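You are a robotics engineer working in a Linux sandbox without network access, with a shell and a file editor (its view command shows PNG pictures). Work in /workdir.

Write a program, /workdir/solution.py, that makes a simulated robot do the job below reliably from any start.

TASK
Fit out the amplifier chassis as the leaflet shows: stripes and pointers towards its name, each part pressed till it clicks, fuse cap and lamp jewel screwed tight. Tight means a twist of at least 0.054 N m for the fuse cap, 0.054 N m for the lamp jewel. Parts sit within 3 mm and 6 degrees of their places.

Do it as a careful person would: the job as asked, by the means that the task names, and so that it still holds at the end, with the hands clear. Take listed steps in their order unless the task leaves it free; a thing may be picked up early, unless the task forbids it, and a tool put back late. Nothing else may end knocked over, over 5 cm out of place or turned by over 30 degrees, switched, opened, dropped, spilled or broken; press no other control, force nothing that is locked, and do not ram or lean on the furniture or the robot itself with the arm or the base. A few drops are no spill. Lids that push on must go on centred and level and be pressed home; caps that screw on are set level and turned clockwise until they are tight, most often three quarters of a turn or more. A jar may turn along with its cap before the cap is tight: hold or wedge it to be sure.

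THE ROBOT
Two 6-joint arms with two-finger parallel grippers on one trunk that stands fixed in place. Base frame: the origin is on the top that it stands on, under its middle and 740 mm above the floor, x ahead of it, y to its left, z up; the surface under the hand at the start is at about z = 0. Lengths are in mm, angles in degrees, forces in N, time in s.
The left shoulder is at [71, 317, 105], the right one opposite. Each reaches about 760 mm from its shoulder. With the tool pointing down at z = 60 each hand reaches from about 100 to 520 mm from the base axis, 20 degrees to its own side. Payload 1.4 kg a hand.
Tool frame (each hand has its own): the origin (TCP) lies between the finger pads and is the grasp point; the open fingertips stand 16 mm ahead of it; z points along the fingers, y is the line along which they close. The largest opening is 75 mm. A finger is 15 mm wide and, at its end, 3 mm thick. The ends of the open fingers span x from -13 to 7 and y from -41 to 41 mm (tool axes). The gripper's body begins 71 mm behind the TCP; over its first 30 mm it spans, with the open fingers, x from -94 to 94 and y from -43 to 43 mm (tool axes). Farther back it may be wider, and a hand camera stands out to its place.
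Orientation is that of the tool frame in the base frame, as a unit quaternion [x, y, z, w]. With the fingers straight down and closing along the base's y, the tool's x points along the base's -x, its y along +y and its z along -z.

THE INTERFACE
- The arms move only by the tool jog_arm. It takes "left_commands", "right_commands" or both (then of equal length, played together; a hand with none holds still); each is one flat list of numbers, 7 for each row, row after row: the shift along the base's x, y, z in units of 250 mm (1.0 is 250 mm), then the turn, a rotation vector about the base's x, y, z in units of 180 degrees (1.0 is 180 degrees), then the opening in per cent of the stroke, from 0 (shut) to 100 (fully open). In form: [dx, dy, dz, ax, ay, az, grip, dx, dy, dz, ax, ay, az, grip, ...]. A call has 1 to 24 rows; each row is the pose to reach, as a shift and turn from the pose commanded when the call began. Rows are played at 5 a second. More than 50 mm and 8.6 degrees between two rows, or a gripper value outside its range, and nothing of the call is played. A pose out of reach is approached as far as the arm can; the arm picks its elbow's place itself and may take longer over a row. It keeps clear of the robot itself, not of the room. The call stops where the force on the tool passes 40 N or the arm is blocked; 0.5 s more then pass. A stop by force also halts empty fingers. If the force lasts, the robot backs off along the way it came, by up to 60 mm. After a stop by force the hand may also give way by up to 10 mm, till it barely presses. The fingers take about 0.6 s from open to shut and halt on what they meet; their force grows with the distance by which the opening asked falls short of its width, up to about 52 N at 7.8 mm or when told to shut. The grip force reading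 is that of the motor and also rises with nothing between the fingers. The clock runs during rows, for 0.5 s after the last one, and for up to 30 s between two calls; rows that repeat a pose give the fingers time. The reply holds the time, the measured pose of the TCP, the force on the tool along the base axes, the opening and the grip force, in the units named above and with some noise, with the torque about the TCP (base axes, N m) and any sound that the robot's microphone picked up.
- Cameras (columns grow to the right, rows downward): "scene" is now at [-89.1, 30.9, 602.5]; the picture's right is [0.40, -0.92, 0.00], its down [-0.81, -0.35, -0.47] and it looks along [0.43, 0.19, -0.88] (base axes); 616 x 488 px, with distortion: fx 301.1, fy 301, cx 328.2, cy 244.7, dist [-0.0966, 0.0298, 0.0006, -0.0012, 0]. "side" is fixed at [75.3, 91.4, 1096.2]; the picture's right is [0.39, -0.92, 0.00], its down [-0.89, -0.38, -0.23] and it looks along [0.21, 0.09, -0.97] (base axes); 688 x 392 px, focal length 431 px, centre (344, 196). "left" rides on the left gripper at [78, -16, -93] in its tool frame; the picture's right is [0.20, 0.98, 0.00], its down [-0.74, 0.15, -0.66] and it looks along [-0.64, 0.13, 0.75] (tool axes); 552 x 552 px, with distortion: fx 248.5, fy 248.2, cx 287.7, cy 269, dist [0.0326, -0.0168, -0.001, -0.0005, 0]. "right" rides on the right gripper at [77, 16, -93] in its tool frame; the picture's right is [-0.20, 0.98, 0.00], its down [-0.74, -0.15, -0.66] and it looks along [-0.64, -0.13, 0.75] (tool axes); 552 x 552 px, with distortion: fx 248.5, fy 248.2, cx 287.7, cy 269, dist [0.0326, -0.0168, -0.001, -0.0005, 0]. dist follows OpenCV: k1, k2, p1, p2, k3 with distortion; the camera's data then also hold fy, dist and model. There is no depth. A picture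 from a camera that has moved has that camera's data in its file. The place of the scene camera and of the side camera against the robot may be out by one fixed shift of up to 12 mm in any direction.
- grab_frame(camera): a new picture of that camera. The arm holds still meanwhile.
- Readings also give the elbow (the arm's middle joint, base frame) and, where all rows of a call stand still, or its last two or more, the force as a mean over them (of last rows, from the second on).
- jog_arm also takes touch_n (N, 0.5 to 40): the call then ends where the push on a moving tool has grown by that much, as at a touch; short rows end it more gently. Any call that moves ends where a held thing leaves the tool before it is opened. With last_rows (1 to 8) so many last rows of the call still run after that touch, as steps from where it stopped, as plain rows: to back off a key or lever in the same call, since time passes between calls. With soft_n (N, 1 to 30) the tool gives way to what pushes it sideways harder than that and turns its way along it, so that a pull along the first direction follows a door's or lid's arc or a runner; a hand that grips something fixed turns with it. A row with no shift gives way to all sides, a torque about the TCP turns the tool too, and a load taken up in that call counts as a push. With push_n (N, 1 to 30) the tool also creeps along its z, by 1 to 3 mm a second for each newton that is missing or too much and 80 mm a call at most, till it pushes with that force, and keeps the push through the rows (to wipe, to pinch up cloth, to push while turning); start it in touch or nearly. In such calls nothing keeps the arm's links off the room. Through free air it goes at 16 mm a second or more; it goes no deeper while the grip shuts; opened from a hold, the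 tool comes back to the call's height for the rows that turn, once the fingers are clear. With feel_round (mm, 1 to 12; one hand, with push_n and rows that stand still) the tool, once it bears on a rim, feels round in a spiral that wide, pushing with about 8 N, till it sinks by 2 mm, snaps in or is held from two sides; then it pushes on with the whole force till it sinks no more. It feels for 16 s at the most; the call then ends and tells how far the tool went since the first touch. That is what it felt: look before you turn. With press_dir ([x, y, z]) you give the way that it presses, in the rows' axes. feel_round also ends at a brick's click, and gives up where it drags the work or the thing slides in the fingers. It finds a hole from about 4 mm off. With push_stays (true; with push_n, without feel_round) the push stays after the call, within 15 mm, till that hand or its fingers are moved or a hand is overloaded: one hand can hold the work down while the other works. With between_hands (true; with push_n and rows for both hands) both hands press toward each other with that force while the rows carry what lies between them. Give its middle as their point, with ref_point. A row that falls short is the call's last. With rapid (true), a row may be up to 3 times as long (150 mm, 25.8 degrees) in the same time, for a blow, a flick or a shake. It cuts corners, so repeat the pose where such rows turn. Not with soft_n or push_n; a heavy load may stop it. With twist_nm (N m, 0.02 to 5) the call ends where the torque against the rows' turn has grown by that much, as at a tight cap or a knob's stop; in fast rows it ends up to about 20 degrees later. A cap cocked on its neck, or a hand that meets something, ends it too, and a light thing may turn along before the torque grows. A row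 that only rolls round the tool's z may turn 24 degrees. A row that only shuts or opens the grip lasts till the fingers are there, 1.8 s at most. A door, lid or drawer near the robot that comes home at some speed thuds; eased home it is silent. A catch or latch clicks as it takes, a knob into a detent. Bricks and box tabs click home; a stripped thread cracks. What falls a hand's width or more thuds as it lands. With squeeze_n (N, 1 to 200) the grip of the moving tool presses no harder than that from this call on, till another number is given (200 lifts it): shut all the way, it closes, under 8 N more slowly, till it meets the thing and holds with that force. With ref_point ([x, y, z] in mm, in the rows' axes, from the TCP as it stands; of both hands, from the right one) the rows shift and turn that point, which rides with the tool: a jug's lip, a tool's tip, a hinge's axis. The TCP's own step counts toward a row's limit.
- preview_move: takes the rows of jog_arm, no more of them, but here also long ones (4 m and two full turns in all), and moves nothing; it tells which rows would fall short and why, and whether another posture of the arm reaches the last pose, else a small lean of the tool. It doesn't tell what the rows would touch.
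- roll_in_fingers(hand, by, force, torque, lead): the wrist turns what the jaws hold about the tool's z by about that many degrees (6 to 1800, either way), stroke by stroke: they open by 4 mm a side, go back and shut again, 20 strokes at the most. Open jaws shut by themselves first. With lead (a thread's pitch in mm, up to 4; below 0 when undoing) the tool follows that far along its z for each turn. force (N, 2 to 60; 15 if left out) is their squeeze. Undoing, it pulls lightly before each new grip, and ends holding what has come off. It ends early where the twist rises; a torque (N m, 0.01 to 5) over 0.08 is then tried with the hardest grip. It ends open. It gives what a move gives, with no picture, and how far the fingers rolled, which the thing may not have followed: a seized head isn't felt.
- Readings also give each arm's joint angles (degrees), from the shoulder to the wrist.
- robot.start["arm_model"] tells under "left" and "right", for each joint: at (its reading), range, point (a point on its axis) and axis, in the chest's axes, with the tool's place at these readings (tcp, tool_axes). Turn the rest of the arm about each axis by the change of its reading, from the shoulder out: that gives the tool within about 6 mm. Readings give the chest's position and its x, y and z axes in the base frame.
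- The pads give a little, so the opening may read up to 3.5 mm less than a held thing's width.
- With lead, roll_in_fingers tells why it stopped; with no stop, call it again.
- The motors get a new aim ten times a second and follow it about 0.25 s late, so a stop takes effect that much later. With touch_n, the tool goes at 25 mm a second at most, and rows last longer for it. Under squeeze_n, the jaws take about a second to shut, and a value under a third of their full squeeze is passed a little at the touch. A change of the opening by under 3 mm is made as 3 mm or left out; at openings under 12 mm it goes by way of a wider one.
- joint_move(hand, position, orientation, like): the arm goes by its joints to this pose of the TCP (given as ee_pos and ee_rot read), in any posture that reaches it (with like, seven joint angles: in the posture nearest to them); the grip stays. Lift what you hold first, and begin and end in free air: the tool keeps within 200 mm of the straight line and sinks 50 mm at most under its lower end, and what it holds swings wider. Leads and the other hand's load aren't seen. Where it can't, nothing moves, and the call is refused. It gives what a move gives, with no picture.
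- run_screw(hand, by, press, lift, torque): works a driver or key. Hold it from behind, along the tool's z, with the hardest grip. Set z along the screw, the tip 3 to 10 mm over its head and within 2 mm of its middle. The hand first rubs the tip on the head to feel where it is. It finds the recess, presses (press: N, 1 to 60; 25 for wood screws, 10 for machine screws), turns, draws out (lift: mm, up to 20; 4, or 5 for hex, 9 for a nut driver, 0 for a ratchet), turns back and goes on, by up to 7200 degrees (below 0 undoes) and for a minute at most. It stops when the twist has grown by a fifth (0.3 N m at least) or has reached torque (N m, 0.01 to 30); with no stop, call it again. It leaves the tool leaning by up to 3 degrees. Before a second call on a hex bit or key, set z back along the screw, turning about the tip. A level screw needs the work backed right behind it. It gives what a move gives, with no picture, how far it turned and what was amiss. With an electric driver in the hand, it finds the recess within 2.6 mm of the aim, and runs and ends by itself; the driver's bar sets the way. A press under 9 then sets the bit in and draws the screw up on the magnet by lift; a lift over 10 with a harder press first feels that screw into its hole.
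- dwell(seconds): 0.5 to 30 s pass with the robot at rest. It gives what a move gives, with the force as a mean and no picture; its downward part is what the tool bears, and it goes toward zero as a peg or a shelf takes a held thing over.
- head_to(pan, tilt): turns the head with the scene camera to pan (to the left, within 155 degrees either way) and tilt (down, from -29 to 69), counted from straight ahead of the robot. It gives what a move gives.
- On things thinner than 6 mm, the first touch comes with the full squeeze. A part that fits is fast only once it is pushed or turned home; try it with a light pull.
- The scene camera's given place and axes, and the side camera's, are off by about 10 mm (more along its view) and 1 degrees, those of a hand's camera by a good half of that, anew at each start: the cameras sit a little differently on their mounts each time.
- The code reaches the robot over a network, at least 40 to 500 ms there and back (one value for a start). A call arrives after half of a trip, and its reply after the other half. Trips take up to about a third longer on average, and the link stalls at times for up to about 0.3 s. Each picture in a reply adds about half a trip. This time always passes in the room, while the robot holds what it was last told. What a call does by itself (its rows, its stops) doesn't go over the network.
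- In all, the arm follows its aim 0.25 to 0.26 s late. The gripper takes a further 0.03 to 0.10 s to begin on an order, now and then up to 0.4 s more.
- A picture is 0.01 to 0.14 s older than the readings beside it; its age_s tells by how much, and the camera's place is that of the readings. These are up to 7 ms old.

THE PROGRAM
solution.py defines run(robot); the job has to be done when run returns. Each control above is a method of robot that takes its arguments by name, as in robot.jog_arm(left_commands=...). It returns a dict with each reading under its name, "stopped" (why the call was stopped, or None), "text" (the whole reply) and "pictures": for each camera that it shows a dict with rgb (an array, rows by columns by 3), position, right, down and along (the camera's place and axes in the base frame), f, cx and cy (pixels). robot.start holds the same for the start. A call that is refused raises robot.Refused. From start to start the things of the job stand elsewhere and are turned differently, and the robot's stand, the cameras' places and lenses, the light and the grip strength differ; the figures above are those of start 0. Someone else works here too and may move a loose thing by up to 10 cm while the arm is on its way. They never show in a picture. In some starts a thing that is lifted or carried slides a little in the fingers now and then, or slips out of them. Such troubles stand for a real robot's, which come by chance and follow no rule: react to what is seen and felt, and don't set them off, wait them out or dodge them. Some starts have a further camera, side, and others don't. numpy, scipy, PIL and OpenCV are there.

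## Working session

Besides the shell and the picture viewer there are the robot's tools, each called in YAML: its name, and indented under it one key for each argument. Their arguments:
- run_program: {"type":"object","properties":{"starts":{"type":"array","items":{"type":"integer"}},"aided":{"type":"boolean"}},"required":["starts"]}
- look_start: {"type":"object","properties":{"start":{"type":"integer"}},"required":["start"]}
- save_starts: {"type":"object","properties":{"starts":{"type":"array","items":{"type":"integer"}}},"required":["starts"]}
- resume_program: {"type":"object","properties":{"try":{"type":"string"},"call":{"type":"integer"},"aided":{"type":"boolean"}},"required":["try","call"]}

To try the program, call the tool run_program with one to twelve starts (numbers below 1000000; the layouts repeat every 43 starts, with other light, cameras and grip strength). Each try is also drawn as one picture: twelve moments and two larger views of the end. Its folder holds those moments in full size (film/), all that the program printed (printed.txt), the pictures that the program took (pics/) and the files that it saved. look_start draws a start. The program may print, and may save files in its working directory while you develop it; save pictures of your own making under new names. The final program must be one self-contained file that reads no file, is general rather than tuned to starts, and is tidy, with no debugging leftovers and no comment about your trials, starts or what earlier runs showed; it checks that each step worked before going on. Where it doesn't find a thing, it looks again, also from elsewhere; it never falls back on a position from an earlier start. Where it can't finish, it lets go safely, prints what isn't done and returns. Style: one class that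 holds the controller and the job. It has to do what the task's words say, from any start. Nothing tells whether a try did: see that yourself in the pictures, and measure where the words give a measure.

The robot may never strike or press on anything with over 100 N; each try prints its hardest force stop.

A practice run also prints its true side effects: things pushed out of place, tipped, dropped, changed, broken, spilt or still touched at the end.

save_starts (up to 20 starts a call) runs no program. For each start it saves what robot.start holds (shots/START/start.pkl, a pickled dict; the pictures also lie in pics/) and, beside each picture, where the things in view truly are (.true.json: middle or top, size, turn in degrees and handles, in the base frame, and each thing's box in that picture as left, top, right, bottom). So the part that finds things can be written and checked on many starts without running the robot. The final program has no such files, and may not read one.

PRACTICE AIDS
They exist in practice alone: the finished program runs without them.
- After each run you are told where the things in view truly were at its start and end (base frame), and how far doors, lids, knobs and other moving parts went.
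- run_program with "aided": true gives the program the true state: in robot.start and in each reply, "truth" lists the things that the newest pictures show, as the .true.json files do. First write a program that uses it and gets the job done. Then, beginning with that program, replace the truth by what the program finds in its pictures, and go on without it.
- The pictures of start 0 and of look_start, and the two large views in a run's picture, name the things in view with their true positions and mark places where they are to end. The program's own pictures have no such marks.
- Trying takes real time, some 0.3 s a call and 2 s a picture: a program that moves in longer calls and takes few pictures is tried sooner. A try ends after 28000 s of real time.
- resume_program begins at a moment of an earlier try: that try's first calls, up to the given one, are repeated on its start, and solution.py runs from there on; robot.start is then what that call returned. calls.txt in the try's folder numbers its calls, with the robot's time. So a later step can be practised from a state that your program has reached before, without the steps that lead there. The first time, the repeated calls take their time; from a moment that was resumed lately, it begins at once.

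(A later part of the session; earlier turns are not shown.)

run_program:
  starts: [117,118,119,120,121,128]
  aided: true

```text
start 117: the program ran to its end; ended at 1858 s after 831 calls; force stops 0; side effects: none; picture: runs/053_start117/film.png
truly, at the start (base frame, mm): filter capacitor middle [340.0, 390.0, 44.0], turned -87.0 degrees; filter capacitor middle [340.0, 230.0, 44.0], turned -80.0 degrees; rectifier valve middle [441.0, 414.0, 26.0], turned -94.0 degrees; power valve middle [417.0, 310.0, 51.0], turned -97.0 degrees; power valve middle [417.0, 230.0, 51.0], turned -95.0 degrees; preamp valve middle [263.0, 390.0, 38.0], turned -81.0 degrees; preamp valve middle [263.0, 310.0, 38.0], turned -102.0 degrees; preamp valve middle [263.0, 230.0, 38.0], turned -82.0 degrees; valve shield middle [417.0, -230.0, 37.0], turned -83.0 degrees; valve shield middle [417.0, -310.0, 37.0], turned -91.0 degrees; valve shield middle [417.0, -390.0, 37.0], turned -95.0 degrees; control knob middle [340.0, -230.0, 15.0], turned -95.0 degrees; control knob middle [340.0, -310.0, 15.0], turned -96.0 degrees; control knob middle [340.0, -390.0, 15.0], turned -91.0 degrees; fuse cap middle [263.0, -310.0, 18.0], turned -90.0 degrees; lamp jewel middle [263.0, -390.0, 15.0], turned -90.0 degrees
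truly, at the end (base frame, mm): filter capacitor middle [412.0, -31.0, 87.0], turned -90.0 degrees; filter capacitor middle [411.0, 31.0, 87.0], turned -90.0 degrees; rectifier valve middle [340.0, 108.0, 99.0], turned -90.0 degrees; power valve middle [340.0, 40.0, 94.0], turned -90.0 degrees; power valve middle [340.0, -28.0, 94.0], turned -90.0 degrees; preamp valve middle [270.0, 18.0, 81.0], turned -92.0 degrees; preamp valve middle [270.0, 122.0, 81.0], turned -88.0 degrees; preamp valve middle [270.0, 70.0, 81.0], turned -90.0 degrees; valve shield middle [270.0, 122.0, 80.0], turned 18.0 degrees; valve shield middle [270.0, 70.0, 80.0], turned -91.0 degrees; valve shield middle [270.0, 18.0, 80.0], turned -24.0 degrees; control knob middle [270.0, -32.0, 60.0], turned -91.0 degrees; control knob middle [270.0, -78.0, 60.0], turned -89.0 degrees; control knob middle [270.0, -124.0, 60.0], turned -89.0 degrees; fuse cap middle [336.0, -83.0, 75.0], turned -89.0 degrees; lamp jewel middle [324.0, -128.0, 61.0], turned -151.0 degrees
a control knob is not where it was
the chassis is fitted out
done 17

start 118: the program ran to its end; ended at 2222 s after 962 calls; force stops 1, the hardest at 40 N; side effects: none; picture: runs/053_start118/film.png
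truly, at the start (base frame, mm): filter capacitor middle [347.0, 533.0, 17.0], turned -86.0 degrees; filter capacitor middle [340.0, 230.0, 44.0], turned -80.0 degrees; rectifier valve middle [444.0, 349.0, 25.0], turned -80.0 degrees; power valve middle [417.0, 310.0, 51.0], turned -97.0 degrees; power valve middle [417.0, 230.0, 51.0], turned -95.0 degrees; preamp valve middle [263.0, 390.0, 38.0], turned -81.0 degrees; preamp valve middle [263.0, 310.0, 38.0], turned -102.0 degrees; preamp valve middle [263.0, 230.0, 38.0], turned -82.0 degrees; valve shield middle [417.0, -230.0, 37.0], turned -83.0 degrees; valve shield middle [417.0, -310.0, 37.0], turned -91.0 degrees; valve shield middle [417.0, -390.0, 37.0], turned -95.0 degrees; control knob middle [340.0, -230.0, 15.0], turned -95.0 degrees; control knob middle [340.0, -310.0, 15.0], turned -96.0 degrees; control knob middle [340.0, -390.0, 15.0], turned -91.0 degrees; fuse cap middle [263.0, -310.0, 18.0], turned -90.0 degrees; lamp jewel middle [263.0, -390.0, 15.0], turned -90.0 degrees
truly, at the end (base frame, mm): filter capacitor middle [412.0, 31.0, 87.0], turned -90.0 degrees; filter capacitor middle [412.0, -31.0, 87.0], turned -89.0 degrees; rectifier valve middle [341.0, 108.0, 99.0], turned -95.0 degrees; power valve middle [340.0, 40.0, 94.0], turned -90.0 degrees; power valve middle [341.0, -28.0, 94.0], turned -91.0 degrees; preamp valve middle [270.0, 70.0, 81.0], turned -90.0 degrees; preamp valve middle [270.0, 122.0, 81.0], turned -89.0 degrees; preamp valve middle [270.0, 17.0, 82.0], turned -90.0 degrees; valve shield middle [270.0, 122.0, 80.0], turned -63.0 degrees; valve shield middle [270.0, 70.0, 80.0], turned -70.0 degrees; valve shield middle [270.0, 18.0, 80.0], turned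 -32.0 degrees; control knob middle [270.0, -32.0, 60.0], turned -92.0 degrees; control knob middle [270.0, -78.0, 60.0], turned -89.0 degrees; control knob middle [270.0, -124.0, 60.0], turned -92.0 degrees; fuse cap middle [336.0, -83.0, 75.0], turned -90.0 degrees; lamp jewel middle [324.0, -128.0, 61.0], turned -131.0 degrees
the left arm was stopped: stopped in row 4 (left hand): the force on the tool passed its limit at 40 N (the readings are from after the stop); the commanded pose is now the measured one
the left hand is caught on something
the chassis is fitted out
done 17

start 119: the program ran to its end; ended at 2002 s after 865 calls; force stops 0; side effects: none; picture: runs/053_start119/film.png
truly, at the start (base frame, mm): filter capacitor middle [344.0, 624.0, 21.0], turned -173.0 degrees; filter capacitor middle [340.0, 430.0, 44.0], turned -80.0 degrees; rectifier valve middle [417.0, 590.0, 56.0], turned -83.0 degrees; power valve middle [417.0, 510.0, 51.0], turned -97.0 degrees; power valve middle [417.0, 430.0, 51.0], turned -95.0 degrees; preamp valve middle [263.0, 590.0, 38.0], turned -81.0 degrees; preamp valve middle [263.0, 510.0, 38.0], turned -102.0 degrees; preamp valve middle [263.0, 430.0, 38.0], turned -82.0 degrees; valve shield middle [417.0, -30.0, 37.0], turned -83.0 degrees; valve shield middle [417.0, -110.0, 37.0], turned -91.0 degrees; valve shield middle [417.0, -190.0, 37.0], turned -95.0 degrees; control knob middle [340.0, -30.0, 15.0], turned -95.0 degrees; control knob middle [340.0, -110.0, 15.0], turned -96.0 degrees; control knob middle [340.0, -190.0, 15.0], turned -91.0 degrees; fuse cap middle [263.0, -110.0, 18.0], turned -90.0 degrees; lamp jewel middle [263.0, -190.0, 15.0], turned -90.0 degrees
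truly, at the end (base frame, mm): filter capacitor middle [413.0, 231.0, 87.0], turned -90.0 degrees; filter capacitor middle [413.0, 169.0, 87.0], turned -90.0 degrees; rectifier valve middle [343.0, 308.0, 100.0], turned -90.0 degrees; power valve middle [341.0, 240.0, 94.0], turned -90.0 degrees; power valve middle [340.0, 172.0, 94.0], turned -90.0 degrees; preamp valve middle [270.0, 218.0, 81.0], turned -90.0 degrees; preamp valve middle [270.0, 322.0, 81.0], turned -91.0 degrees; preamp valve middle [270.0, 270.0, 81.0], turned -91.0 degrees; valve shield middle [270.0, 322.0, 80.0], turned -163.0 degrees; valve shield middle [270.0, 270.0, 80.0], turned -1.0 degrees; valve shield middle [270.0, 218.0, 80.0], turned -84.0 degrees; control knob middle [270.0, 168.0, 60.0], turned -89.0 degrees; control knob middle [270.0, 122.0, 60.0], turned -91.0 degrees; control knob middle [270.0, 76.0, 60.0], turned -89.0 degrees; fuse cap middle [336.0, 117.0, 75.0], turned 81.0 degrees; lamp jewel middle [324.0, 72.0, 61.0], turned -50.0 degrees
the chassis is fitted out
done 17

start 120: the program ran to its end; ended at 2646 s after 1074 calls; force stops 0; side effects: none; picture: runs/053_start120/film.png
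truly, at the start (base frame, mm): filter capacitor middle [374.0, 676.0, 21.0], turned -87.0 degrees; filter capacitor middle [340.0, 480.0, 44.0], turned -80.0 degrees; rectifier valve middle [449.0, 669.0, 25.0], turned -20.0 degrees; power valve middle [417.0, 560.0, 51.0], turned -97.0 degrees; power valve middle [417.0, 480.0, 51.0], turned -95.0 degrees; preamp valve middle [263.0, 640.0, 38.0], turned -81.0 degrees; preamp valve middle [263.0, 560.0, 38.0], turned -102.0 degrees; preamp valve middle [263.0, 480.0, 38.0], turned -82.0 degrees; valve shield middle [417.0, 20.0, 37.0], turned -83.0 degrees; valve shield middle [417.0, -60.0, 37.0], turned -91.0 degrees; valve shield middle [417.0, -140.0, 37.0], turned -95.0 degrees; control knob middle [340.0, 20.0, 15.0], turned -95.0 degrees; control knob middle [340.0, -60.0, 15.0], turned -96.0 degrees; control knob middle [340.0, -140.0, 15.0], turned -91.0 degrees; fuse cap middle [263.0, -60.0, 18.0], turned -90.0 degrees; lamp jewel middle [263.0, -140.0, 15.0], turned -90.0 degrees
truly, at the end (base frame, mm): filter capacitor middle [412.0, 281.0, 87.0], turned -89.0 degrees; filter capacitor middle [412.0, 219.0, 87.0], turned -90.0 degrees; rectifier valve middle [340.0, 358.0, 99.0], turned -91.0 degrees; power valve middle [340.0, 290.0, 94.0], turned -89.0 degrees; power valve middle [340.0, 222.0, 94.0], turned -90.0 degrees; preamp valve middle [270.0, 372.0, 81.0], turned -89.0 degrees; preamp valve middle [270.0, 268.0, 81.0], turned -91.0 degrees; preamp valve middle [270.0, 320.0, 81.0], turned -89.0 degrees; valve shield middle [270.0, 372.0, 80.0], turned -62.0 degrees; valve shield middle [270.0, 320.0, 80.0], turned -101.0 degrees; valve shield middle [270.0, 268.0, 80.0], turned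 89.0 degrees; control knob middle [270.0, 218.0, 60.0], turned -90.0 degrees; control knob middle [270.0, 172.0, 60.0], turned -91.0 degrees; control knob middle [270.0, 126.0, 60.0], turned -91.0 degrees; fuse cap middle [336.0, 167.0, 75.0], turned -32.0 degrees; lamp jewel middle [324.0, 122.0, 61.0], turned 91.0 degrees
a rectifier valve did not stay where it was put
the left arm was stopped: stopped in row 6 (left hand): the held thing left the tool; the commanded pose is now the measured one
a fuse cap is not where it was
the chassis is fitted out
done 17

start 121: the program ran to its end; ended at 2122 s after 909 calls; force stops 0; side effects: none; picture: runs/053_start121/film.png
truly, at the start (base frame, mm): glass fuse middle [213.0, -80.0, 21.0], turned -90.0 degrees; filter capacitor middle [330.0, 565.0, 22.0], turned -177.0 degrees; filter capacitor middle [290.0, 380.0, 44.0], turned -80.0 degrees; rectifier valve middle [367.0, 540.0, 56.0], turned -83.0 degrees; power valve middle [367.0, 460.0, 51.0], turned -97.0 degrees; power valve middle [367.0, 380.0, 51.0], turned -95.0 degrees; preamp valve middle [213.0, 540.0, 38.0], turned -81.0 degrees; preamp valve middle [213.0, 460.0, 38.0], turned -102.0 degrees; preamp valve middle [213.0, 380.0, 38.0], turned -82.0 degrees; valve shield middle [367.0, -80.0, 37.0], turned -83.0 degrees; valve shield middle [367.0, -160.0, 37.0], turned -91.0 degrees; valve shield middle [367.0, -240.0, 37.0], turned -95.0 degrees; control knob middle [290.0, -80.0, 15.0], turned -95.0 degrees; control knob middle [290.0, -160.0, 15.0], turned -96.0 degrees; control knob middle [290.0, -240.0, 15.0], turned -91.0 degrees; fuse cap middle [213.0, -160.0, 18.0], turned -90.0 degrees
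truly, at the end (base frame, mm): filter capacitor middle [362.0, 181.0, 87.0], turned -90.0 degrees; filter capacitor middle [362.0, 119.0, 87.0], turned -90.0 degrees; rectifier valve middle [290.0, 258.0, 99.0], turned -90.0 degrees; power valve middle [290.0, 190.0, 94.0], turned -89.0 degrees; power valve middle [290.0, 122.0, 94.0], turned -90.0 degrees; preamp valve middle [220.0, 168.0, 81.0], turned -90.0 degrees; preamp valve middle [220.0, 220.0, 81.0], turned -92.0 degrees; preamp valve middle [220.0, 272.0, 81.0], turned -91.0 degrees; valve shield middle [220.0, 272.0, 80.0], turned -113.0 degrees; valve shield middle [220.0, 220.0, 80.0], turned -11.0 degrees; valve shield middle [220.0, 168.0, 80.0], turned -104.0 degrees; control knob middle [220.0, 118.0, 60.0], turned -90.0 degrees; control knob middle [220.0, 72.0, 60.0], turned -89.0 degrees; control knob middle [220.0, 26.0, 60.0], turned -91.0 degrees; fuse cap middle [286.0, 67.0, 75.0], turned 91.0 degrees; lamp jewel middle [274.0, 22.0, 61.0], turned -120.0 degrees
a filter capacitor stands otherwise than it seemed
the chassis is fitted out
done 17

start 128: the program ran to its end; ended at 3390 s after 1279 calls; force stops 0; side effects: none; picture: runs/053_start128/film.png
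truly, at the start (base frame, mm): filter capacitor middle [439.0, 561.0, 24.0], turned 50.0 degrees; filter capacitor middle [340.0, 330.0, 44.0], turned -80.0 degrees; rectifier valve middle [385.0, 577.0, 21.0], turned 18.0 degrees; power valve middle [425.0, 442.0, 21.0], turned -98.0 degrees; power valve middle [417.0, 330.0, 51.0], turned -95.0 degrees; preamp valve middle [263.0, 490.0, 38.0], turned -81.0 degrees; preamp valve middle [263.0, 410.0, 38.0], turned -102.0 degrees; preamp valve middle [263.0, 330.0, 38.0], turned -82.0 degrees; valve shield middle [417.0, -130.0, 37.0], turned -83.0 degrees; valve shield middle [417.0, -210.0, 37.0], turned -91.0 degrees; valve shield middle [417.0, -290.0, 37.0], turned -95.0 degrees; control knob middle [340.0, -130.0, 15.0], turned -95.0 degrees; control knob middle [340.0, -210.0, 15.0], turned -96.0 degrees; control knob middle [340.0, -290.0, 15.0], turned -91.0 degrees; fuse cap middle [263.0, -210.0, 18.0], turned -90.0 degrees; lamp jewel middle [263.0, -290.0, 15.0], turned -90.0 degrees
truly, at the end (base frame, mm): filter capacitor middle [411.0, 131.0, 87.0], turned -89.0 degrees; filter capacitor middle [412.0, 69.0, 87.0], turned -90.0 degrees; rectifier valve middle [340.0, 208.0, 99.0], turned -91.0 degrees; power valve middle [340.0, 140.0, 94.0], turned -89.0 degrees; power valve middle [340.0, 72.0, 94.0], turned -89.0 degrees; preamp valve middle [270.0, 118.0, 81.0], turned -91.0 degrees; preamp valve middle [270.0, 222.0, 81.0], turned -91.0 degrees; preamp valve middle [270.0, 170.0, 81.0], turned -89.0 degrees; valve shield middle [270.0, 222.0, 80.0], turned -57.0 degrees; valve shield middle [270.0, 170.0, 80.0], turned -161.0 degrees; valve shield middle [270.0, 118.0, 80.0], turned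 -6.0 degrees; control knob middle [270.0, 68.0, 60.0], turned -90.0 degrees; control knob middle [270.0, 22.0, 60.0], turned -90.0 degrees; control knob middle [270.0, -24.0, 60.0], turned -90.0 degrees; fuse cap middle [336.0, 17.0, 75.0], turned 80.0 degrees; lamp jewel middle [324.0, -28.0, 61.0], turned -20.0 degrees
a valve shield did not stay where it was put
a valve shield is not to be found
a valve shield is not to be found
a valve shield is not to be found
the chassis is fitted out
done 17
```

```bash
cd /workdir && cat lg.sh; W=170 ./lg.sh '053_start119$' | grep -n -A32 "PICK.*rectifier" | cut -c1-190 | head -70; ls runs/053_start119
```

```text
#!/bin/bash
d=$(ls -d /workdir/runs/* | grep "runs/${1:-}" | tail -1); sed 's/ wob .*//; s/preamp valve/pre/; s/valve shield/shield/; s/control knob/knob/; s/filter capacitor/cap/; s/rectifier valve/rect/; s/power valve/power/; s/glass fuse/fuse/; s/lamp jewel/jewel/; s/measure/m/; s/  */ /g; s/ tilt 0.[01] / /;s/true yaw/T/; s/-0\.0/0/g; s/\.0\b//g' $d/log.txt | cut -c1-${W:-200}
calls.txt
ck109.pkl
ck151.pkl
ck179.pkl
ck217.pkl
ck246.pkl
ck275.pkl
ck312.pkl
ck337.pkl
ck364.pkl
ck397.pkl
ck429.pkl
ck455.pkl
ck487.pkl
ck51.pkl
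ck517.pkl
ck547.pkl
ck645.pkl
ck672.pkl
ck772.pkl
ck80.pkl
ck801.pkl
ck833.pkl
film
film.png
log.txt
pics
printed.txt
solution.py
views.pkl
```

```bash
cd /workdir && W=170 ./lg.sh '053_start128$' | grep -n -B22 -A50 "did not stay" | cut -c1-190 | head -100
```

```text
279- 508 1155s held shield at [-70 122.4 64.6] yaw 30.3 | err [1 -0.7 -0.4] T 33 tilt 1 foot 65 sup 0.36 0.31 apart 0.8 marks 9
280- 511 1167s lower [0.2 -0.4 1.1] F [0.2 -0.6 2.3]
281- 511 1167s gap [0.2 -0.4 1.1] F [0.2 -0.6 2.3]
282- 512 1169s gap [-0.1 -0.1 0.6] F [0.4 -0.5 6.7]
283- 513 1171s gap [-0.5 0.4 -0.1] F [-0.4 -1.2 12.3]
284- 514 1173s gap [-1 0.3 -0.6] F [0.7 -0.9 18.2]
285- 515 1175s ! heard: snap
286- 515 1175s gap [-2.2 0.1 -3] F [1.3 -1 21.8]
287- 515 1175s gap [-2.2 0.1 -3] F [1.3 -1 21.8]
288- 516 1177s press True [0.4 -0.7 -0.4]
289- 518 1180s === seat 9 shield cpu 141
290- 518 1180s plan shield [75.4 -310.3 -44.9] right cost 16.2 tilt 10 az 50 h 52 yaw 0 via [-160 -210 -50] 1.1s
291- 518 1180s plan shield [76.1 -390.7 -45.1] right cost 16.3 tilt 10 az 20 h 52 yaw 20 via [-160 -210 -50] 1.0s
292- 518 1180s PICK right shield at [75.4 -310.3 -44.9] yaw -0.1 | err [-1.6 -0.3 0.1] T -1 tilt 0 foot -45
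293- 523 1197s m True 0.24 0.29 shield at [76.9 -310.4 -45] yaw -0.1 | err [-0.1 -0.4 0] T -1 tilt 0 foot -45 marks 0
294- 526 1203s m True 0.58 0.33 shield at [76.4 -310.3 -45] yaw -0.1 | err [-0.7 -0.3 0] T -1 tilt 0 foot -45 marks 0
295- 529 1208s opening 26.7
296- 529 1208s PUT [-160 -210 -50] yaw 0
297- 532 1215s held shield at [-159.9 -210.8 -26.1] yaw -0.7 | err [0.1 0.2 -1.1] T -1 tilt 0 foot -25 sup 0.32 0.27 apart 0.7 marks 0
298- 535 1221s held shield at [-160 -209.9 -46.3] yaw -0.4 | err [0.1 0.1 -1.3] T -1 tilt 0 foot -45 sup 0.38 0.33 apart 1 marks 0
299- 537 1226s lower [-0.1 1.4 -0.6] F [0.1 -1 0]
300- 542 1231s m False 0.18 0.24 shield at [-160 -210 -50] yaw -0.4 | err [1 -1 0] T -1 tilt 0 foot -50 marks 2
301: 542 1231s SETBACK a shield did not stay where it was put
302- 542 1231s === seat 9 shield cpu 146
303- 542 1231s LOCATE shield [-160 -210 -50]
304- 550 1246s match shield at [-159.9 -208.4 -50.4] yaw -0.4 | err [1.1 0.7 -0.4] T -1 tilt 0 foot -50
305- 558 1267s match None
306- 562 1277s match None
307- 566 1293s match None
308- 570 1313s match None
309- 574 1337s match None
310- 578 1359s match None
311- 583 1387s match None
312- 587 1409s match None
313- 592 1439s match None
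314- 599 1477s match None
315- 603 1498s match None
316- 607 1522s match None
317- 611 1542s match None
318- 616 1567s SETBACK a shield is not to be found
319- 616 1567s === seat 9 shield cpu 362
320- 616 1567s LOCATE shield [-160 -210.4 -50]
321- 624 1581s match None
322- 628 1597s match None
323- 632 1615s match None
324- 636 1637s match shield at [-160.9 -208.8 -49.8] yaw -0.4 | err [0.1 0.1 0.2] T -1 tilt 0 foot -50
325- 644 1671s match None
326- 648 1684s match None
327- 652 1713s match None
328- 657 1747s match None
329- 661 1773s match None
330- 666 1803s match None
331- 672 1838s match None
332- 676 1857s match None
333- 680 1880s match None
334- 684 1900s match None
335- 689 1924s SETBACK a shield is not to be found
336- 689 1924s === seat 9 shield cpu 599
337- 689 1924s LOCATE shield [-159.9 -210.5 -50]
338- 697 1937s match None
339- 701 1951s match shield at [-160.6 -209.2 -50.1] yaw -0.4 | err [0.5 -0.1 -0.1] T -1 tilt 0 foot -50
340- 709 1974s match None
341- 713 1986s match None
342- 717 2007s match None
343- 721 2031s match None
344- 725 2050s match None
345- 729 2070s match None
346- 734 2098s match None
347- 739 2125s match None
348- 745 2158s match None
349- 749 2177s match None
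350- 753 2200s match None
351- 758 2224s match None
```

```bash
cd /workdir && W=170 ./lg.sh '053_start128$' | awk '$1>=758 && $1<=880' | grep -v "match None" | cut -c1-170 | head -50; cat t55.py; cat src/g_find.py
```

```text
 762 2245s SETBACK a shield is not to be found
 762 2245s === seat 9 shield cpu 803
 762 2245s LOCATE shield [-159.7 -210.5 -50]
 770 2259s match shield at [-160.5 -209 -50.3] yaw -0.4 | err [0.5 0 -0.3] T -1 tilt 0 foot -50
 779 2282s match shield at [-160.5 -208.1 -50.2] yaw -0.4 | err [0.5 0.9 -0.2] T -1 tilt 0 foot -50
 779 2282s m True 0.43 0.31 shield at [-160.4 -208.1 -50.2] yaw -0.4 | err [0.6 0.9 -0.2] T -1 tilt 0 foot -50 marks 2
 779 2282s plan shield [-160.4 -208.1 -50.2] left cost 9.5 tilt 10 az -20 h 38 yaw 290 final 0.2s
 779 2282s plan shield [76.5 -391 -45.1] right cost 20.2 tilt 20 az -30 h 51 yaw 70 via [-40 -100 0] 1.1s
 779 2282s PICK left shield at [-160.4 -208.1 -50.2] yaw -0.4 | err [0.6 0.9 -0.2] T -1 tilt 0 foot -50
 786 2310s m True 0.50 0.40 shield at [-160.5 -208.8 -50] yaw -0.4 | err [0.5 0.2 0] T -1 tilt 0 foot -50 marks 5
 789 2316s m True 0.07 0.33 shield at [-160.3 -208.8 -50] yaw -0.4 | err [0.7 0.2 0] T -1 tilt 0 foot -50 marks 3
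 792 2321s opening 26.9
 792 2321s PUT [-70 70 -1.5] yaw 290
 796 2332s held shield at [-69.2 70.4 84.1] yaw -69.9 | err [-0.2 0.4 -0.9] T -71 tilt 0 foot 85 sup 0.38 0.33 apart 1.6 marks 6
 800 2341s held shield at [-69.9 70.2 64] yaw -70 tilt 0.2 | err [0.2 0.2 -1] T -71 tilt 0 foot 65 sup 0.40 0.36 apart 1.9 marks 6
 803 2354s lower [-0.6 -0.5 0.6] F [-0.6 -0.2 2.7]
 803 2354s gap [-0.6 -0.5 0.6] F [-0.6 -0.2 2.7]
 804 2356s gap [-0.8 -0.2 0.1] F [1.2 0.2 6.3]
 805 2357s gap [-1 0.3 -0.4] F [-1 -0.7 11.3]
 806 2359s gap [-1.6 0.2 -0.8] F [-0.7 -0.9 17.9]
 807 2361s ! heard: snap
 807 2361s gap [-2.6 0.3 -4] F [-1.8 -1 21.7]
 807 2361s gap [-2.6 0.3 -4] F [-1.8 -1 21.7]
 808 2364s press True [-1.1 -0.4 -0.9]
 810 2367s === seat 10 shield cpu 824
 810 2367s plan shield [76.5 -391 -45.1] right cost 18.7 tilt 20 az -40 h 37 yaw 90 final 1.2s
 810 2367s PICK right shield at [76.5 -391 -45.1] yaw 0 tilt 0.2 | err [-0.5 -1 -0.1] T -5 tilt 0 foot -45
 816 2384s m True 0.57 0.28 shield at [76.5 -390.5 -45.1] yaw 0 | err [-0.5 -0.5 -0.1] T -5 tilt 0 foot -45 marks 0
 819 2390s m True 0.50 0.35 shield at [77.1 -390.5 -45.1] yaw 0 | err [0.1 -0.6 -0.1] T -5 tilt 0 foot -45 marks 0
 822 2396s opening 26.6
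 822 2396s PUT [-70 18 -1.5] yaw 90
 825 2404s held shield at [-70.4 18.8 79.9] yaw 89.9 tilt 0.2 | err [0.5 -0.3 -0.1] T 85 tilt 0 foot 80 sup 0.33 0.28 apart 0.7 marks 6
 828 2410s held shield at [-70.6 18.1 63.4] yaw 90.1 tilt 0.3 | err [0.4 0.2 -0.6] T 85 tilt 0 foot 63 sup 0.28 0.23 apart 0.8 marks 6
 831 2422s lower [-0.8 0.7 0.6] F [-0.7 -2.4 0.6]
 831 2422s gap [-0.8 0.7 0.6] F [-0.7 -2.4 0.6]
 832 2424s gap [0.3 -0.6 -0.5] F [-0.2 -2 5.2]
 833 2426s gap [0 -0.8 -1.4] F [0.5 0.8 11.8]
 834 2428s gap [-0.6 -1.6 -2.4] F [-0.4 -0.7 15.1]
 835 2430s gap [-1.3 -3.1 -4.1] F [-0.2 -1.6 20.6]
 836 2432s ! heard: snap
 836 2432s gap [-2.1 -5.4 -9] F [0.2 -0.7 26.2]
 836 2432s gap [-2.1 -5.4 -9] F [0.2 -0.7 26.2]
 837 2436s press True [0.2 0.3 -1.2]
 839 2439s === seat 11 fuse cpu 828
 840 2441s plan fuse [-77.7 -230.8 -44.5] left cost 9.9 tilt 0 az -170 h 39 yaw 180 final 0.1s
 840 2441s PICK left fuse at [-77.7 -230.8 -44.5] yaw 0 tilt 0
 848 2465s m True 0.66 0.41 fuse at [-77.3 -230.2 -45] yaw 0 | err [-0.3 -0.2 0] T 0 tilt 0 foot -45 marks 2
 852 2478s settle [-0.3 0.7 -1.3] [0.7 -0.3 1.9] [-0.2 0.7 -0.6] q [70.7 46.2 57.7 74.1 90.1 -97.3]
 853 2478s m True 0.63 0.40 fuse at [-77.5 -230.2 -45] yaw 0 | err [-0.5 -0.2 0] T 0 tilt 0 foot -45 marks 0
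 856 2483s opening 5.1
from rv import *
import sys
run,st=int(sys.argv[1]),int(sys.argv[2]);calls=[int(c) for c in sys.argv[3].split(',')]
allc=[w['call'] for w in pickle.load(open(rundir(run,st)+'/views.pkl','rb'))]
cs=sorted({x for c in calls for x in [x for x in allc if x<=c][-2:]})
grid([lab(gain(v.rgb[...,::-1].astype(np.uint8),0.8),str(v.call)) for v in views(run,st,cs)],4 if len(cs)>6 else 3 if len(cs)>4 else 2)

    # ------------------------------------------------------------ measuring a part

    def hidden(self, view, points, part):
        """Which of these points lie outside a view, or behind the hand, the chassis or another part."""
        eye = view.pose[:3, 3]
        pixels = project(view, points)
        hidden = ((pixels < 3) | (pixels > np.array(view.grey.shape[::-1]) - 4)).any(1)
        hidden |= self.behind_chassis(view, points)
        distances = np.linalg.norm(points - eye, axis=1, keepdims=True)
        steps = np.arange(70, 165, 2.5)
        rays = eye + ((points - eye) / distances)[:, None] * steps[:, None]
        hidden |= (inside_gripper(view.opening, carry(inverse(view.tool), rays)) & (steps < distances - 3)).any(1)
        rays = np.linspace(points, eye, 50)[1:]
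        for other in self.parts:
            if other is not part and other.pose is not None:
                local = carry(inverse(other.pose), rays)
                if np.hypot(local[::2, ::8, 0], local[::2, ::8, 1]).min(initial=99) < 35:
                    hidden |= inside_body(other.kind.profile, local, 1.0).any(0)
        return hidden

    def part_outline(self, view, part, pose, shape, striped=False):
        """Points and tangents of the edges that a part at this pose shows in a view, in the part's frame."""
        eye = carry(inverse(pose), view.pose[None, :3, 3])[0]
        points, tangents = body_outline(shape, eye)
        if striped:
            points, tangents = (np.vstack(pair) for pair in zip((points, tangents), stripe_outline(part.kind)))
        shown = ~behind_body(shape, points, eye) & ~self.hidden(view, carry(pose, points), part)
        if shape is part.kind:
            shown &= points[:, 2] >= part.sunk - 1
        return points[shown], tangents[shown]

    def shape_of(self, part):
        """The shape that a part shows where it stands: with the holder or socket, if it sticks in one."""
        if part.spot and part.kind.holder:
            fixture = part.spot.fixture
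            return with_fixture(part.kind, fixture, self.fixture_pose(part.spot)[2, 3] + fixture.kind.height - part.foot)
        return part.kind

    def fit_part(self, part, pose, views, spread, frame=None, shape=None, striped=False, reaches=(10, 4, 2)):
        """Lays a part's outline on the edges of the views, moving it within a spread about a frame.

        Returns its pose and the share of its outline that lies on an edge."""
        frame = pose if frame is None else frame
        within = inverse(frame) @ pose

        def outlines(step):
            moved = frame @ to_pose(step)
            for view in views:
                points, tangents = self.part_outline(view, part, moved @ within, shape or part.kind, striped)
                yield view, moved, carry(within, points), tangents @ within[:3, :3].T, np.zeros(len(points))

        step, _, support = fit_outline(outlines, np.array(spread, float), reaches)
        return frame @ to_pose(step) @ within, support

    # ------------------------------------------------------------ finding a part

    def ground(self, points):
        """Height of the table, of a tray's floor or of the chassis' top under these points."""
        heights = np.zeros(points.shape[:-1])
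        for name, half, top in (("left", TRAY_HALF, TRAY_FLOOR), ("right", TRAY_HALF, TRAY_FLOOR),
                                ("chassis", FURNITURE[0][1:4:2], CHASSIS_TOP)):
            heights[(np.abs(carry(inverse(self.place(name)), points)[..., :2]) < half).all(-1)] = top
        return heights

    def prepare(self, views, part):
        """Prepares views for a part: their tints, and the pixels that nothing else accounts for."""
        shapes = [carry(other.pose, other.kind.hull) for other in self.parts if other is not part and other.pose is not None]
        shapes += [self.leaflet(30), *(carry(self.chassis, box_points(*box, 0, top, 30)) for *box, top in FURNITURE[1:])]
        shapes += [shape + [*base[:2], 0] for base in self.base.values()
                   for shape in (turned_points([(62, 0), (62, 150)], 30), box_points(*BASE_PLATE, 0, 8, 30))]
        if part.kind.faint:
            x, y = TRAY_HALF
            for side, rim in product(HANDS, ((-x, 7 - x, -y, y), (x - 7, x, -y, y), (-x, x, -y, 7 - y), (-x, x, y - 7, y))):
                shapes.append(carry(self.place(side), box_points(*np.add(rim, (-3, 3, -3, 3)), 0, TRAY_RIM, 30)))
            shapes += [carry(self.chassis @ shift(*place), box_points(-2 - tall / 2, 2 + tall / 2, -2 - wide / 2, 2 + wide / 2, 0, 0, 30))
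                       for _, place, wide, tall in MARKS]
            shapes += [carry(self.fixture_pose(spot), spot.fixture.kind.hull + 4 * unit(spot.fixture.kind.hull * [1, 1, 0] + 1e-6))
                       for spot in self.seats + self.holders if spot.fixture and spot.fixture.name not in (part.kind.holder, part.kind.socket)]
        box, lid = (carry(self.chassis, box_points(*FURNITURE[0][:4], low, 0, 30)) for low in (-CHASSIS_TOP, 0))
        for view in views:
            if not hasattr(view, "tints"):
                view.tints = tints(view.rgb / view.grey_level)
            view.open = np.ones_like(view.free)
            for shape, value in ((box, 0), (lid, 1), *((shape, 0) for shape in shapes)):
                ahead = shape[(shape - view.pose[:3, 3]) @ view.pose[:3, 2] > 10]
                if len(ahead):
                    cv2.fillConvexPoly(view.open, cv2.convexHull(np.round(project(view, ahead)).astype(np.int32)), value)
            view.open *= view.free

    def paint_scores(self, kind, poses, views, benefit=0.12):
        """How well the views show a kind's colours on it, and not beside it, at each of these poses (up to 1).

        What no view shows gets some benefit of the doubt."""
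        feet, axes = poses[:, None, :3, 3].astype(np.float32), poses[:, None, :3, 2].astype(np.float32)
        front, aside, height, tint, share = (kind.dabs if is_upright(poses[0]) else kind.lying_dabs).T
        total, seen = 0.0, 0.0
        for view in views:
            across = unit(np.cross(axes, view.pose[:3, 3].astype(np.float32) - feet))
            points = feet + front[:, None] * np.cross(across, axes) + aside[:, None] * across + height[:, None] * axes
            column, row = np.moveaxis(np.rint(project(view, points)).astype(np.int32), -1, 0)
            row, column = row.clip(0, len(view.open) - 1), column.clip(0, view.open.shape[1] - 1)
            total += view.tints[tint.astype(int), row, column] * view.open[row, column]
            seen += view.open[row, column]
        return (total + benefit) / (seen + 0.3) @ share

    def candidates(self, part, views, centre, reach):
        """The few poses round a place, upright or lying, at which the views show a part's colours best."""
        kind = part.kind
        spots = level_grid([*centre[:2], 0], reach, reach, 4).reshape(-1, 3)
        poses = [shift(*spots[:, :2].T, self.ground(spots))]
        spots = level_grid([*centre[:2], 0], reach, reach, 4 + kind.radius / 3).reshape(-1, 3)
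        lying = turn("z", np.arange(0, 360, 15)) @ turn("y", 90) @ shift(0, 0, -kind.height / 2)
        poses.append((shift(*spots[:, :2].T, self.ground(spots) + kind.radius)[:, None] @ lying).reshape(-1, 4, 4))
        for group, spread in zip(poses, ((4, 4, 1, 1, 1, 0), (5, 5, 5, 10, 10, 0))):
            scores = np.concatenate([self.paint_scores(kind, chunk, views) for chunk in np.array_split(group, 8)])
            middles = carry(group, [(0, 0, kind.height / 2)])[:, 0]
            ranges = np.array([np.linalg.norm((middles - base)[:, :2], axis=1) for base in self.base.values()]).min(0)
            scores[(ranges > 620) | (middles[:, 0] < 40)] = -1
            for point in part.rejected:
                scores[np.linalg.norm(middles - point, axis=1) < kind.radius + 6] = -1
            for _ in range(5 if kind.faint else 3):
                best = scores.argmax()
                if scores[best] < 0.25:
                    break
                frame, down = group[best] @ shift(0, 0, kind.height / 2), shift(0, 0, -kind.height / 2)
                step = search(lambda steps: self.paint_scores(kind, frame @ to_pose(steps) @ down, views)
                              - 0.004 * ((steps / np.add(spread, 1e-9)) ** 2).sum(1), np.array(spread), 4, 600)
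                yield frame @ to_pose(step) @ down
                alike = group[:, :3, 2] @ group[best, :3, 2] > 0
                scores[alike & (np.linalg.norm(middles - middles[best], axis=1) < kind.height / 2 + 5)] = -1

    def judge(self, part, pose, views):
        """A part's pose fitted to the views, how well they show its colours there, and how much of its outline."""
        if is_upright(pose):
            pose, _ = self.fit_part(part, pose, views, (2.5, 2.5, 0.2, 0.1, 0.1, 0), level(part.kind, pose), self.shape_of(part))
        else:
            pose, _ = self.fit_part(part, pose, views, (2, 2, 1, 0, 1, 3), level(part.kind, pose))
        return pose, *self.evidence(part, pose, views)

    def laid_flat(self, kind, pose):
        """The pose in which a part lies flat on the ground, about where it has this pose."""
        frame = level(kind, pose)
        frame[2, 3] = self.ground(frame[None, :3, 3])[0]
        return frame @ kind.lying

    def judge_lying(self, part, pose, views, layers):
        """Like judge, for a rough pose of a part that lies flat or leans on something."""
        kind, found = part.kind, []
        flat = self.laid_flat(kind, pose)
        starts = [(flat, 0.04)]
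        if len(views) > 1:
            leans = shift(0, 0, 0.15 * kind.height) @ level(kind, flat) @ turn("y", [72, 108]) @ shift(0, 0, -kind.height / 2)
            starts += [(start, 1) for start in (pose, *leans)]
        for start, leaning in starts:
            for size, reaches in ((1, (20, 10)), (0.5, (8, 4, 2))):
                spread = size * np.array((7, 7, 5 * leaning, 0, 8 * leaning, 11))
                start, _ = self.fit_part(part, start, views, spread, level(kind, start), reaches=reaches)
            paint, support = self.evidence(part, start, views)
            points = carry(start, kind.hull)
            propped = layers[2][map_cells(points)] > np.maximum(points[:, 2], self.ground(points) + MARGINS[2] + 2)
            doubt = 0 if leaning < 1 else 0.03 if propped.any() else 0.2
            found.append((support + 0.3 * paint - doubt, start, paint, support))
        return max(found, key=lambda fit: fit[0])[1:]

    def evidence(self, part, pose, views):
        """How well the views show a part's colours at a pose, and how much of its outline."""
        counts = [len(self.part_outline(view, part, pose, part.kind)[0]) for view in views]
        supports = [self.fit_part(part, pose, [view], (1.5, 1.5, 1.5, 0.3, 0.3, 0.3), level(part.kind, pose), reaches=(5, 2))[1]
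                    for view in views]
        support = np.dot(counts, supports) / (sum(counts) + 10) / part.kind.clarity
        return self.paint_scores(part.kind, pose[None], views, 0.02)[0], support

    def stripe_scores(self, part, view, yaws):
        """For each turn of a part: how well a view shows its stripe there, and how much of it the view could show."""
        line = stripe_line(part.kind, 2.5)[1:-1]
        lines = carry(turn("z", yaws), np.vstack([line + [0, k * (STRIPE_WIDTH / 2 + 2), 0] for k in (0, -1, 1)]))
        middles = lines[:, :len(line)].reshape(-1, 3)
        eye = carry(inverse(part.pose), view.pose[None, :3, 3])[0]
        facing = (unit(middles * [1, 1, 0]) * unit(eye - middles)).sum(1) > 0.1
        shown = (facing & ~self.hidden(view, carry(part.pose, middles), part)).reshape(len(yaws), -1)
        values = sample(np.float32(view.tints[TINTS.index("yellow")]), project(view, carry(part.pose, lines)))
        on, left, right = np.split(values, 3, 1)
        return ((on - np.maximum(left, right)).clip(0) * shown).mean(1), shown.mean(1)

    def find_stripe(self, part, views):
        """Turns a part's pose to where the views show its stripe, or else to where they could not have shown it.

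        The turn counts as known once a view has faced the stripe from near by."""
        yaws = np.arange(-180, 180, 3)
        totals, shown = np.swapaxes([self.stripe_scores(part, view, yaws) for view in views], 0, 1)
        scores = np.convolve(np.tile(totals.sum(0) / (shown.sum(0) + 0.2), 3), [0.25, 0.5, 0.25], "same")[len(yaws):-len(yaws)]
        best = scores.argmax()
        if scores[best] < 0.22:
            part.turn_known &= shown[:, yaws == 0].max() < 0.7 or not facing_stripe(part.pose, views)
            if not part.turn_known:
                seen = np.convolve(np.tile(shown.sum(0), 3), np.ones(15) / 15, "same")[len(yaws):-len(yaws)]
                part.pose = part.pose @ turn("z", yaws[(seen + np.abs(yaws) / 900).argmin()])
            return
        pose = part.pose @ turn("z", yaws[best])
        facing = facing_stripe(pose, [view for view, total in zip(views, totals) if total[best] > 0.15])
        if facing:
            fits = [self.fit_part(part, pose, [view], (0.3, 0.3, 0, 0, 0, 4), None, self.shape_of(part), True, (3, 2))[0] for view in facing]
            yaw = np.median([heading((inverse(pose) @ fit)[:3, 0]) for fit in fits]) + yaws[best]
            part.pose = part.pose @ turn("z", yaw / 3 if part.turn_known and abs(yaw) < 6.5 else yaw)
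            part.turn_known = True
        elif not part.turn_known or abs(yaws[best]) > 30:
            part.pose, part.turn_known = pose, False

    def find_pointer(self, part, views):
        """Turns a part's pose to where the nearest clear view shows the dark line on its top."""
        dabs = np.array([(-radius, aside, part.kind.height + 0.4) for aside in (0, -0.5, 0.5, -1.8, 1.8) for radius in range(1, 10)])
        steps = np.array(list(product(range(-4, 5), range(-4, 5), range(-180, 180, 8))))
        top = carry(part.pose, dabs[:1])
        distance = lambda view: np.linalg.norm(view.pose[:3, 3] - top)

        def score(view, steps):
            x, y, yaw = steps.T
            poses = part.pose @ shift(x, y, 0) @ turn("z", yaw)
            shades = np.log(sample(view.grey, project(view, carry(poses, dabs))) + 15).reshape(len(steps), 5, -1)
            return (shades[:, 3:].min(1) - shades[:, :3].mean(1)).clip(-0.1).mean(1) - 0.004 * (x * x + y * y)

        for view in sorted(views, key=distance):
            if distance(view) < 280 and not self.hidden(view, top, part).any():
                best = steps[score(view, steps).argmax()]
                best = best + search(lambda changes: score(view, best + changes), np.array([0.5, 0.5, 5]), 5, 400)
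                part.turn_known = score(view, best[None])[0] > 0.4
                if part.turn_known:
                    part.pose = part.pose @ turn("z", best[2])
                    return

    def find_turn(self, part, views):
        (self.find_pointer if part.kind.pointer else self.find_stripe)(part, views)

    def find_mouth(self, part, views):
        """Turns a lying tube's pose end for end if the views show its wide, dark mouth at its other end."""
        kind, votes = part.kind, 0
        for view, end in product(views, (-1, 1)):
            ring = carry(part.pose, turned_points([(kind.mouth, 0), (kind.mouth, 0.1)], 3) + [0, 0, kind.height * (end > 0)])
            arc = ring[ring[:, 2] > ring[:, 2].mean()]
            if end * unit(view.pose[:3, 3] - ring.mean(0)) @ part.pose[:3, 2] > 0.3 and not self.hidden(view, arc, part).any():
                votes += end * (sample(np.float32(view.tints[TINTS.index("dark")]), project(view, arc)).mean() - 0.5)
        if votes > 0:
            part.pose = part.pose @ shift(0, 0, kind.height) @ turn("y", 180)

    def inspect(self, part):
        """Looks at a standing part from the side where its stripe is thought to be, till its turn is known."""
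        views = []
        while len(views) < 4 and not part.turn_known:
            stripe = carry(part.pose, [(0, 0, part.kind.stem + 10)])[0]
            views.append(self.look(stripe, 165, views, [part], unit(-part.pose[:3, 0] + [0, 0, 1.2])))
            if not self.measure(part, views):
                self.lose(part)
                raise Setback(f"a {part.kind.name} is not where it was")

    def resting(self, part):
        """The pose that a part has by what it stands on or in; if it lies, it lies flat unless it clearly leans."""
        if is_upright(part.pose):
            return shift(*(self.where(part.spot) if part.spot else part.pose)[:2, 3], part.foot) @ turn("z", heading(part.pose[:3, 0]))
        flat, ends = self.laid_flat(part.kind, part.pose), [(0, 0, 0), (0, 0, part.kind.height)]
        if (carry(part.pose, ends) - carry(flat, ends))[:, 2].max() < 4:
            return flat
        points = carry(part.pose, part.kind.hull)
        return shift(0, 0, max((self.ground(points) - points[:, 2]).max(), 0)) @ part.pose

    def measure(self, part, views, least=0.3):
        """Measures a resting part anew. False if the views don't show it where it was."""
        self.prepare(views, part)
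        start = self.resting(part)
        pose, paint, support = self.judge(part, start, views)
        if support + 0.3 * np.clip(paint, 0, 0.5) < least:
            return False
        part.pose = pose
        if part.kind.pointed and is_upright(pose):
            self.find_turn(part, views)
        if part.kind.mouth and not is_upright(pose):
            self.find_mouth(part, views)
        if part.spot:
            part.pose = shift(*(start - pose)[:3, 3] / 2) @ part.pose
        return True

    def best_match(self, part, views, expected, reach):
        """The pose round an expected one at which the views show a part best, or None."""
        self.prepare(views, part)
        layers = height_layers(self.things([part]))
        centre, best = level(part.kind, expected)[:3, 3], (-np.inf, None)
        for part.pose in (expected, *self.candidates(part, views, centre, reach)):
            self.note_support(part)
            if any(np.linalg.norm(middle(part) - point) < part.kind.radius + 3 for point in part.rejected):
                continue
            if is_upright(part.pose):
                part.pose, paint, support = self.judge(part, self.resting(part), views)
            else:
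                part.pose, paint, support = self.judge_lying(part, part.pose, views, layers)
            sureness = min(paint + 1.6 * support, 5 * paint, 4.5 * support)
            rank = sureness - np.linalg.norm(middle(part) - centre) / 500
            if sureness > 0.85 and rank > best[0] and self.is_possible(part, layers):
                best = (rank, part.pose)
        part.pose = None
        return best[1]

    def is_possible(self, part, layers):
        """Whether nothing else is where a part seems to be, other than what it sits in or covers."""
        others = [other for other in self.parts if other is not part and other.pose is not None]
        if part.spot:
            return not any(other.spot is part.spot or part.kind.holder and overlap(part, other) for other in others)
        return clearance(layers, part.pose, part.kind.core) > -7 and not any(overlap(part, other) for other in others)

    def look(self, point, distance, earlier=(), without=(), side=None):
        """A view of a point, by the nearer hand if it can."""
        nearer = min(HANDS, key=lambda hand: np.linalg.norm(self.base[hand] - point))
        for hand in (nearer, self.other(nearer)):
            try:
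                self.set_opening(hand, OPEN)
                return self.look_at(hand, point, distance, earlier, without, side)
            except Setback as setback:
                last = setback
        raise last

    def lose(self, part):
        part.lost_at.append(part.pose)
        part.pose, part.turn_known = None, False

    def locate(self, part, views=()):
        """Looks for a missing part, first round the place where it was last, then further and further away.

        If that fails, the next search begins where it first went missing."""
        last = level(part.kind, part.lost_at[-1])[:3, 3]
        views = list(views) if sum(in_sight(view, last[None])[0] for view in views) > 1 else []
        rounds = [(0, 0)] * 2 + [radius * turn("z", angle)[:2, 0] for radius in (110, 220) for angle in range(90, 450, 60)]
        for offset in rounds:
            spot = last + [*offset, 0]
            spot[2] = self.ground(spot[None])[0] + 20
            self.unseen = [turned_points([(200, part.kind.height + 15), (0, part.kind.height + 15)], 1.3) + last * [1, 1, 0]]
            try:
                match = self.best_match(part, views, part.lost_at[-1], 280) if views else None
                if match is not None:
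                    if self.confirm(part, match):
                        part.trusted = np.linalg.norm(middle(part) - last) < 8
                        return
                    part.rejected.append(level(part.kind, match)[:3, 3])
                for _ in range(1 if views else 2):
                    views = [*views[-4:], self.look(spot, 210, views[-2:])]
            except Setback:
                continue
            finally:
                self.unseen = []
        part.rejected, part.lost_at = part.rejected * (len(part.lost_at) > 1), part.lost_at[:1]
        raise Setback(f"a {part.kind.name} is not to be found")

    def confirm(self, part, pose):
        """Takes two close views of where a part seems to be, and measures it if it is there."""
        part.pose, views = pose, []
        try:
            for _ in range(2):
                views.append(self.look(middle(part), 165, views, [part]))
        except Setback:
            part.pose = None
            return False
        part.pose = self.best_match(part, views, pose, 30)
        if part.pose is not None:
            self.note_support(part)
            if (is_upright(part.pose) or part.kind.mouth) and not self.measure(part, views):
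                part.pose = None
        return part.pose is not None

    def note_support(self, part):
        """Notes from a part's pose whether it stands in a holder or a socket, and how high."""
        part.sunk, part.foot, part.spot = 0, self.ground(part.pose[None, :3, 3])[0], None
        part.inspected = part.trusted = False
        for spot in self.seats + self.holders:
            gap = self.where(spot)[:3, 3] - part.pose[:3, 3]
            if suits(spot, part) and is_upright(part.pose) and np.linalg.norm(gap[:2]) < 5:
                rest = part.kind.rest if spot.final else 0
                part.sunk, part.foot, part.spot = spot.sunk - rest, self.where(spot)[2, 3] + rest, spot
```

```bash
cd /workdir && W=170 ./lg.sh '053_start119$' | awk '$1>=215 && $1<=280' | cut -c1-170 | head -70
```

```text
 215 503s press True [1.6 -0.4 0.4]
 217 506s === seat 3 power cpu 64
 217 506s plan power [77.4 310.4 -43.1] left cost 4.5 tilt 20 az 10 h 69 yaw 0 final 0.2s
 217 506s plan rect [77.3 390.6 -43.2] left cost 5.1 tilt 20 az 0 h 62 yaw 0 final 0.1s
 217 506s PICK left power at [77.4 310.4 -43.1] yaw -6 | err [0.4 0.5 -0.1] T -7 tilt 0 foot -43
 222 522s settle [-0.9 1 -0.9] [0.7 0.1 -1.6] [-0.9 -0.2 -0.6] q [-31.1 22.8 76.7 66.7 81.7 -27.3]
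 223 522s m True 0.62 0.50 power at [77.2 310.3 -43.1] yaw -6.2 | err [0.1 0.2 -0.1] T -7 tilt 0 foot -43 known marks 0
 227 532s m True 0.53 0.48 power at [77.3 310.1 -42.9] yaw -6.4 | err [0.3 0.1 0.1] T -7 tilt 0 foot -43 known marks 0
 230 539s opening 28
 230 539s PUT [0 40 0] yaw 0
 234 553s settle [-0.9 0.2 -0.9] [-1 -0.2 0.1] [-0.3 -0.1 -0.2] q [13.3 -0.8 99.1 67.4 98.5 20.9]
 235 553s held power at [-0.5 39.5 37.2] yaw 0.5 tilt 0.2 | err [-0.5 0.6 0.2] T 0 tilt 0 foot 37 sup 0.70 0.63 apart 0.9 marks 6
 238 559s held power at [0.7 40 18.2] yaw 0 | err [-1.3 0 0.2] T 0 tilt 0 foot 18 sup 0.69 0.67 apart 1.9 marks 5
 240 566s lower [0 -0.4 10.5] F [-0.8 -0.6 4.3]
 240 566s gap [0 -0.4 10.5] F [-0.8 -0.6 4.3]
 241 568s gap [-0.5 0.1 5.9] F [-0.4 -0.1 9.2]
 242 570s gap [-0.9 0 5] F [0.4 -0.2 15.3]
 243 572s ! heard: snap
 243 572s gap [-1.6 -1.1 -0.1] F [-1.3 0.3 18.6]
 243 572s gap [-1.6 -1.1 -0.1] F [-1.3 0.3 18.6]
 244 574s press True [-0.1 -0.3 0.5]
 246 578s === seat 4 rect cpu 67
 246 578s plan rect [77.3 390.6 -43.2] left cost 5.2 tilt 20 az -10 h 62 yaw 0 final 0.1s
 246 578s PICK left rect at [77.3 390.6 -43.2] yaw 6.8 tilt 0.2 | err [0.3 0.7 -0.2] T 7 tilt 0 foot -43
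 250 586s m True 0.58 0.46 rect at [77.1 390.3 -42.9] yaw 6.9 | err [0.2 0.2 0.1] T 7 tilt 0 foot -43 known marks 0
 254 600s settle [-1 -0.7 -0.8] [0.5 1 0.1] [-0.2 0 -0.1] q [-38.7 39.4 64.5 64.8 77.6 -41.8]
 255 600s m True 0.65 0.36 rect at [77.4 390.3 -42.9] yaw 6.9 | err [0.4 0.2 0.1] T 7 tilt 0 foot -43 known marks 0
 258 606s opening 37.2
 258 606s PUT [0 108 0] yaw 0
 262 620s settle [-1.4 0 -0.8] [-0.3 -0.7 -1.3] [-0.4 0.3 0.1] q [-1.5 -3.1 102.8 64.8 86.7 -12.5]
 263 620s held rect at [-0.2 108.4 37.8] yaw -0.1 | err [-0.2 0.4 0.8] T 0 tilt 0 foot 37 sup 0.81 0.74 apart 0.3 marks 5
 266 627s held rect at [-0.5 108.8 18.3] yaw 0.2 | err [0.5 -0.2 0.3] T 0 tilt 0 foot 18 sup 0.81 0.75 apart 0.4 marks 4
 268 633s lower [1.1 -0.3 10.5] F [-1 0.1 3.7]
 268 633s gap [1.1 -0.3 10.5] F [-1 0.1 3.7]
 269 635s gap [0.3 0 5.9] F [-0.3 -0.4 9.4]
 270 637s gap [0.5 0 4.9] F [-1.4 -0.1 13.4]
 271 639s gap [5.5 -1.2 0.3] F [-0.6 -0.2 17.2]
 272 641s ! heard: snap
 272 641s gap [3.4 -0.6 -2.8] F [-0.9 -0.7 19.5]
 272 641s gap [3.4 -0.6 -2.8] F [-0.9 -0.7 19.5]
 273 644s press True [5.6 -0.8 0.8]
 275 648s === seat 5 pre cpu 70
 279 654s m True 0.50 0.47 pre at [-76.5 230.1 -41] yaw 7.8 | err [0.5 0.1 0] T 8 tilt 0 foot -41 known marks 0
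```

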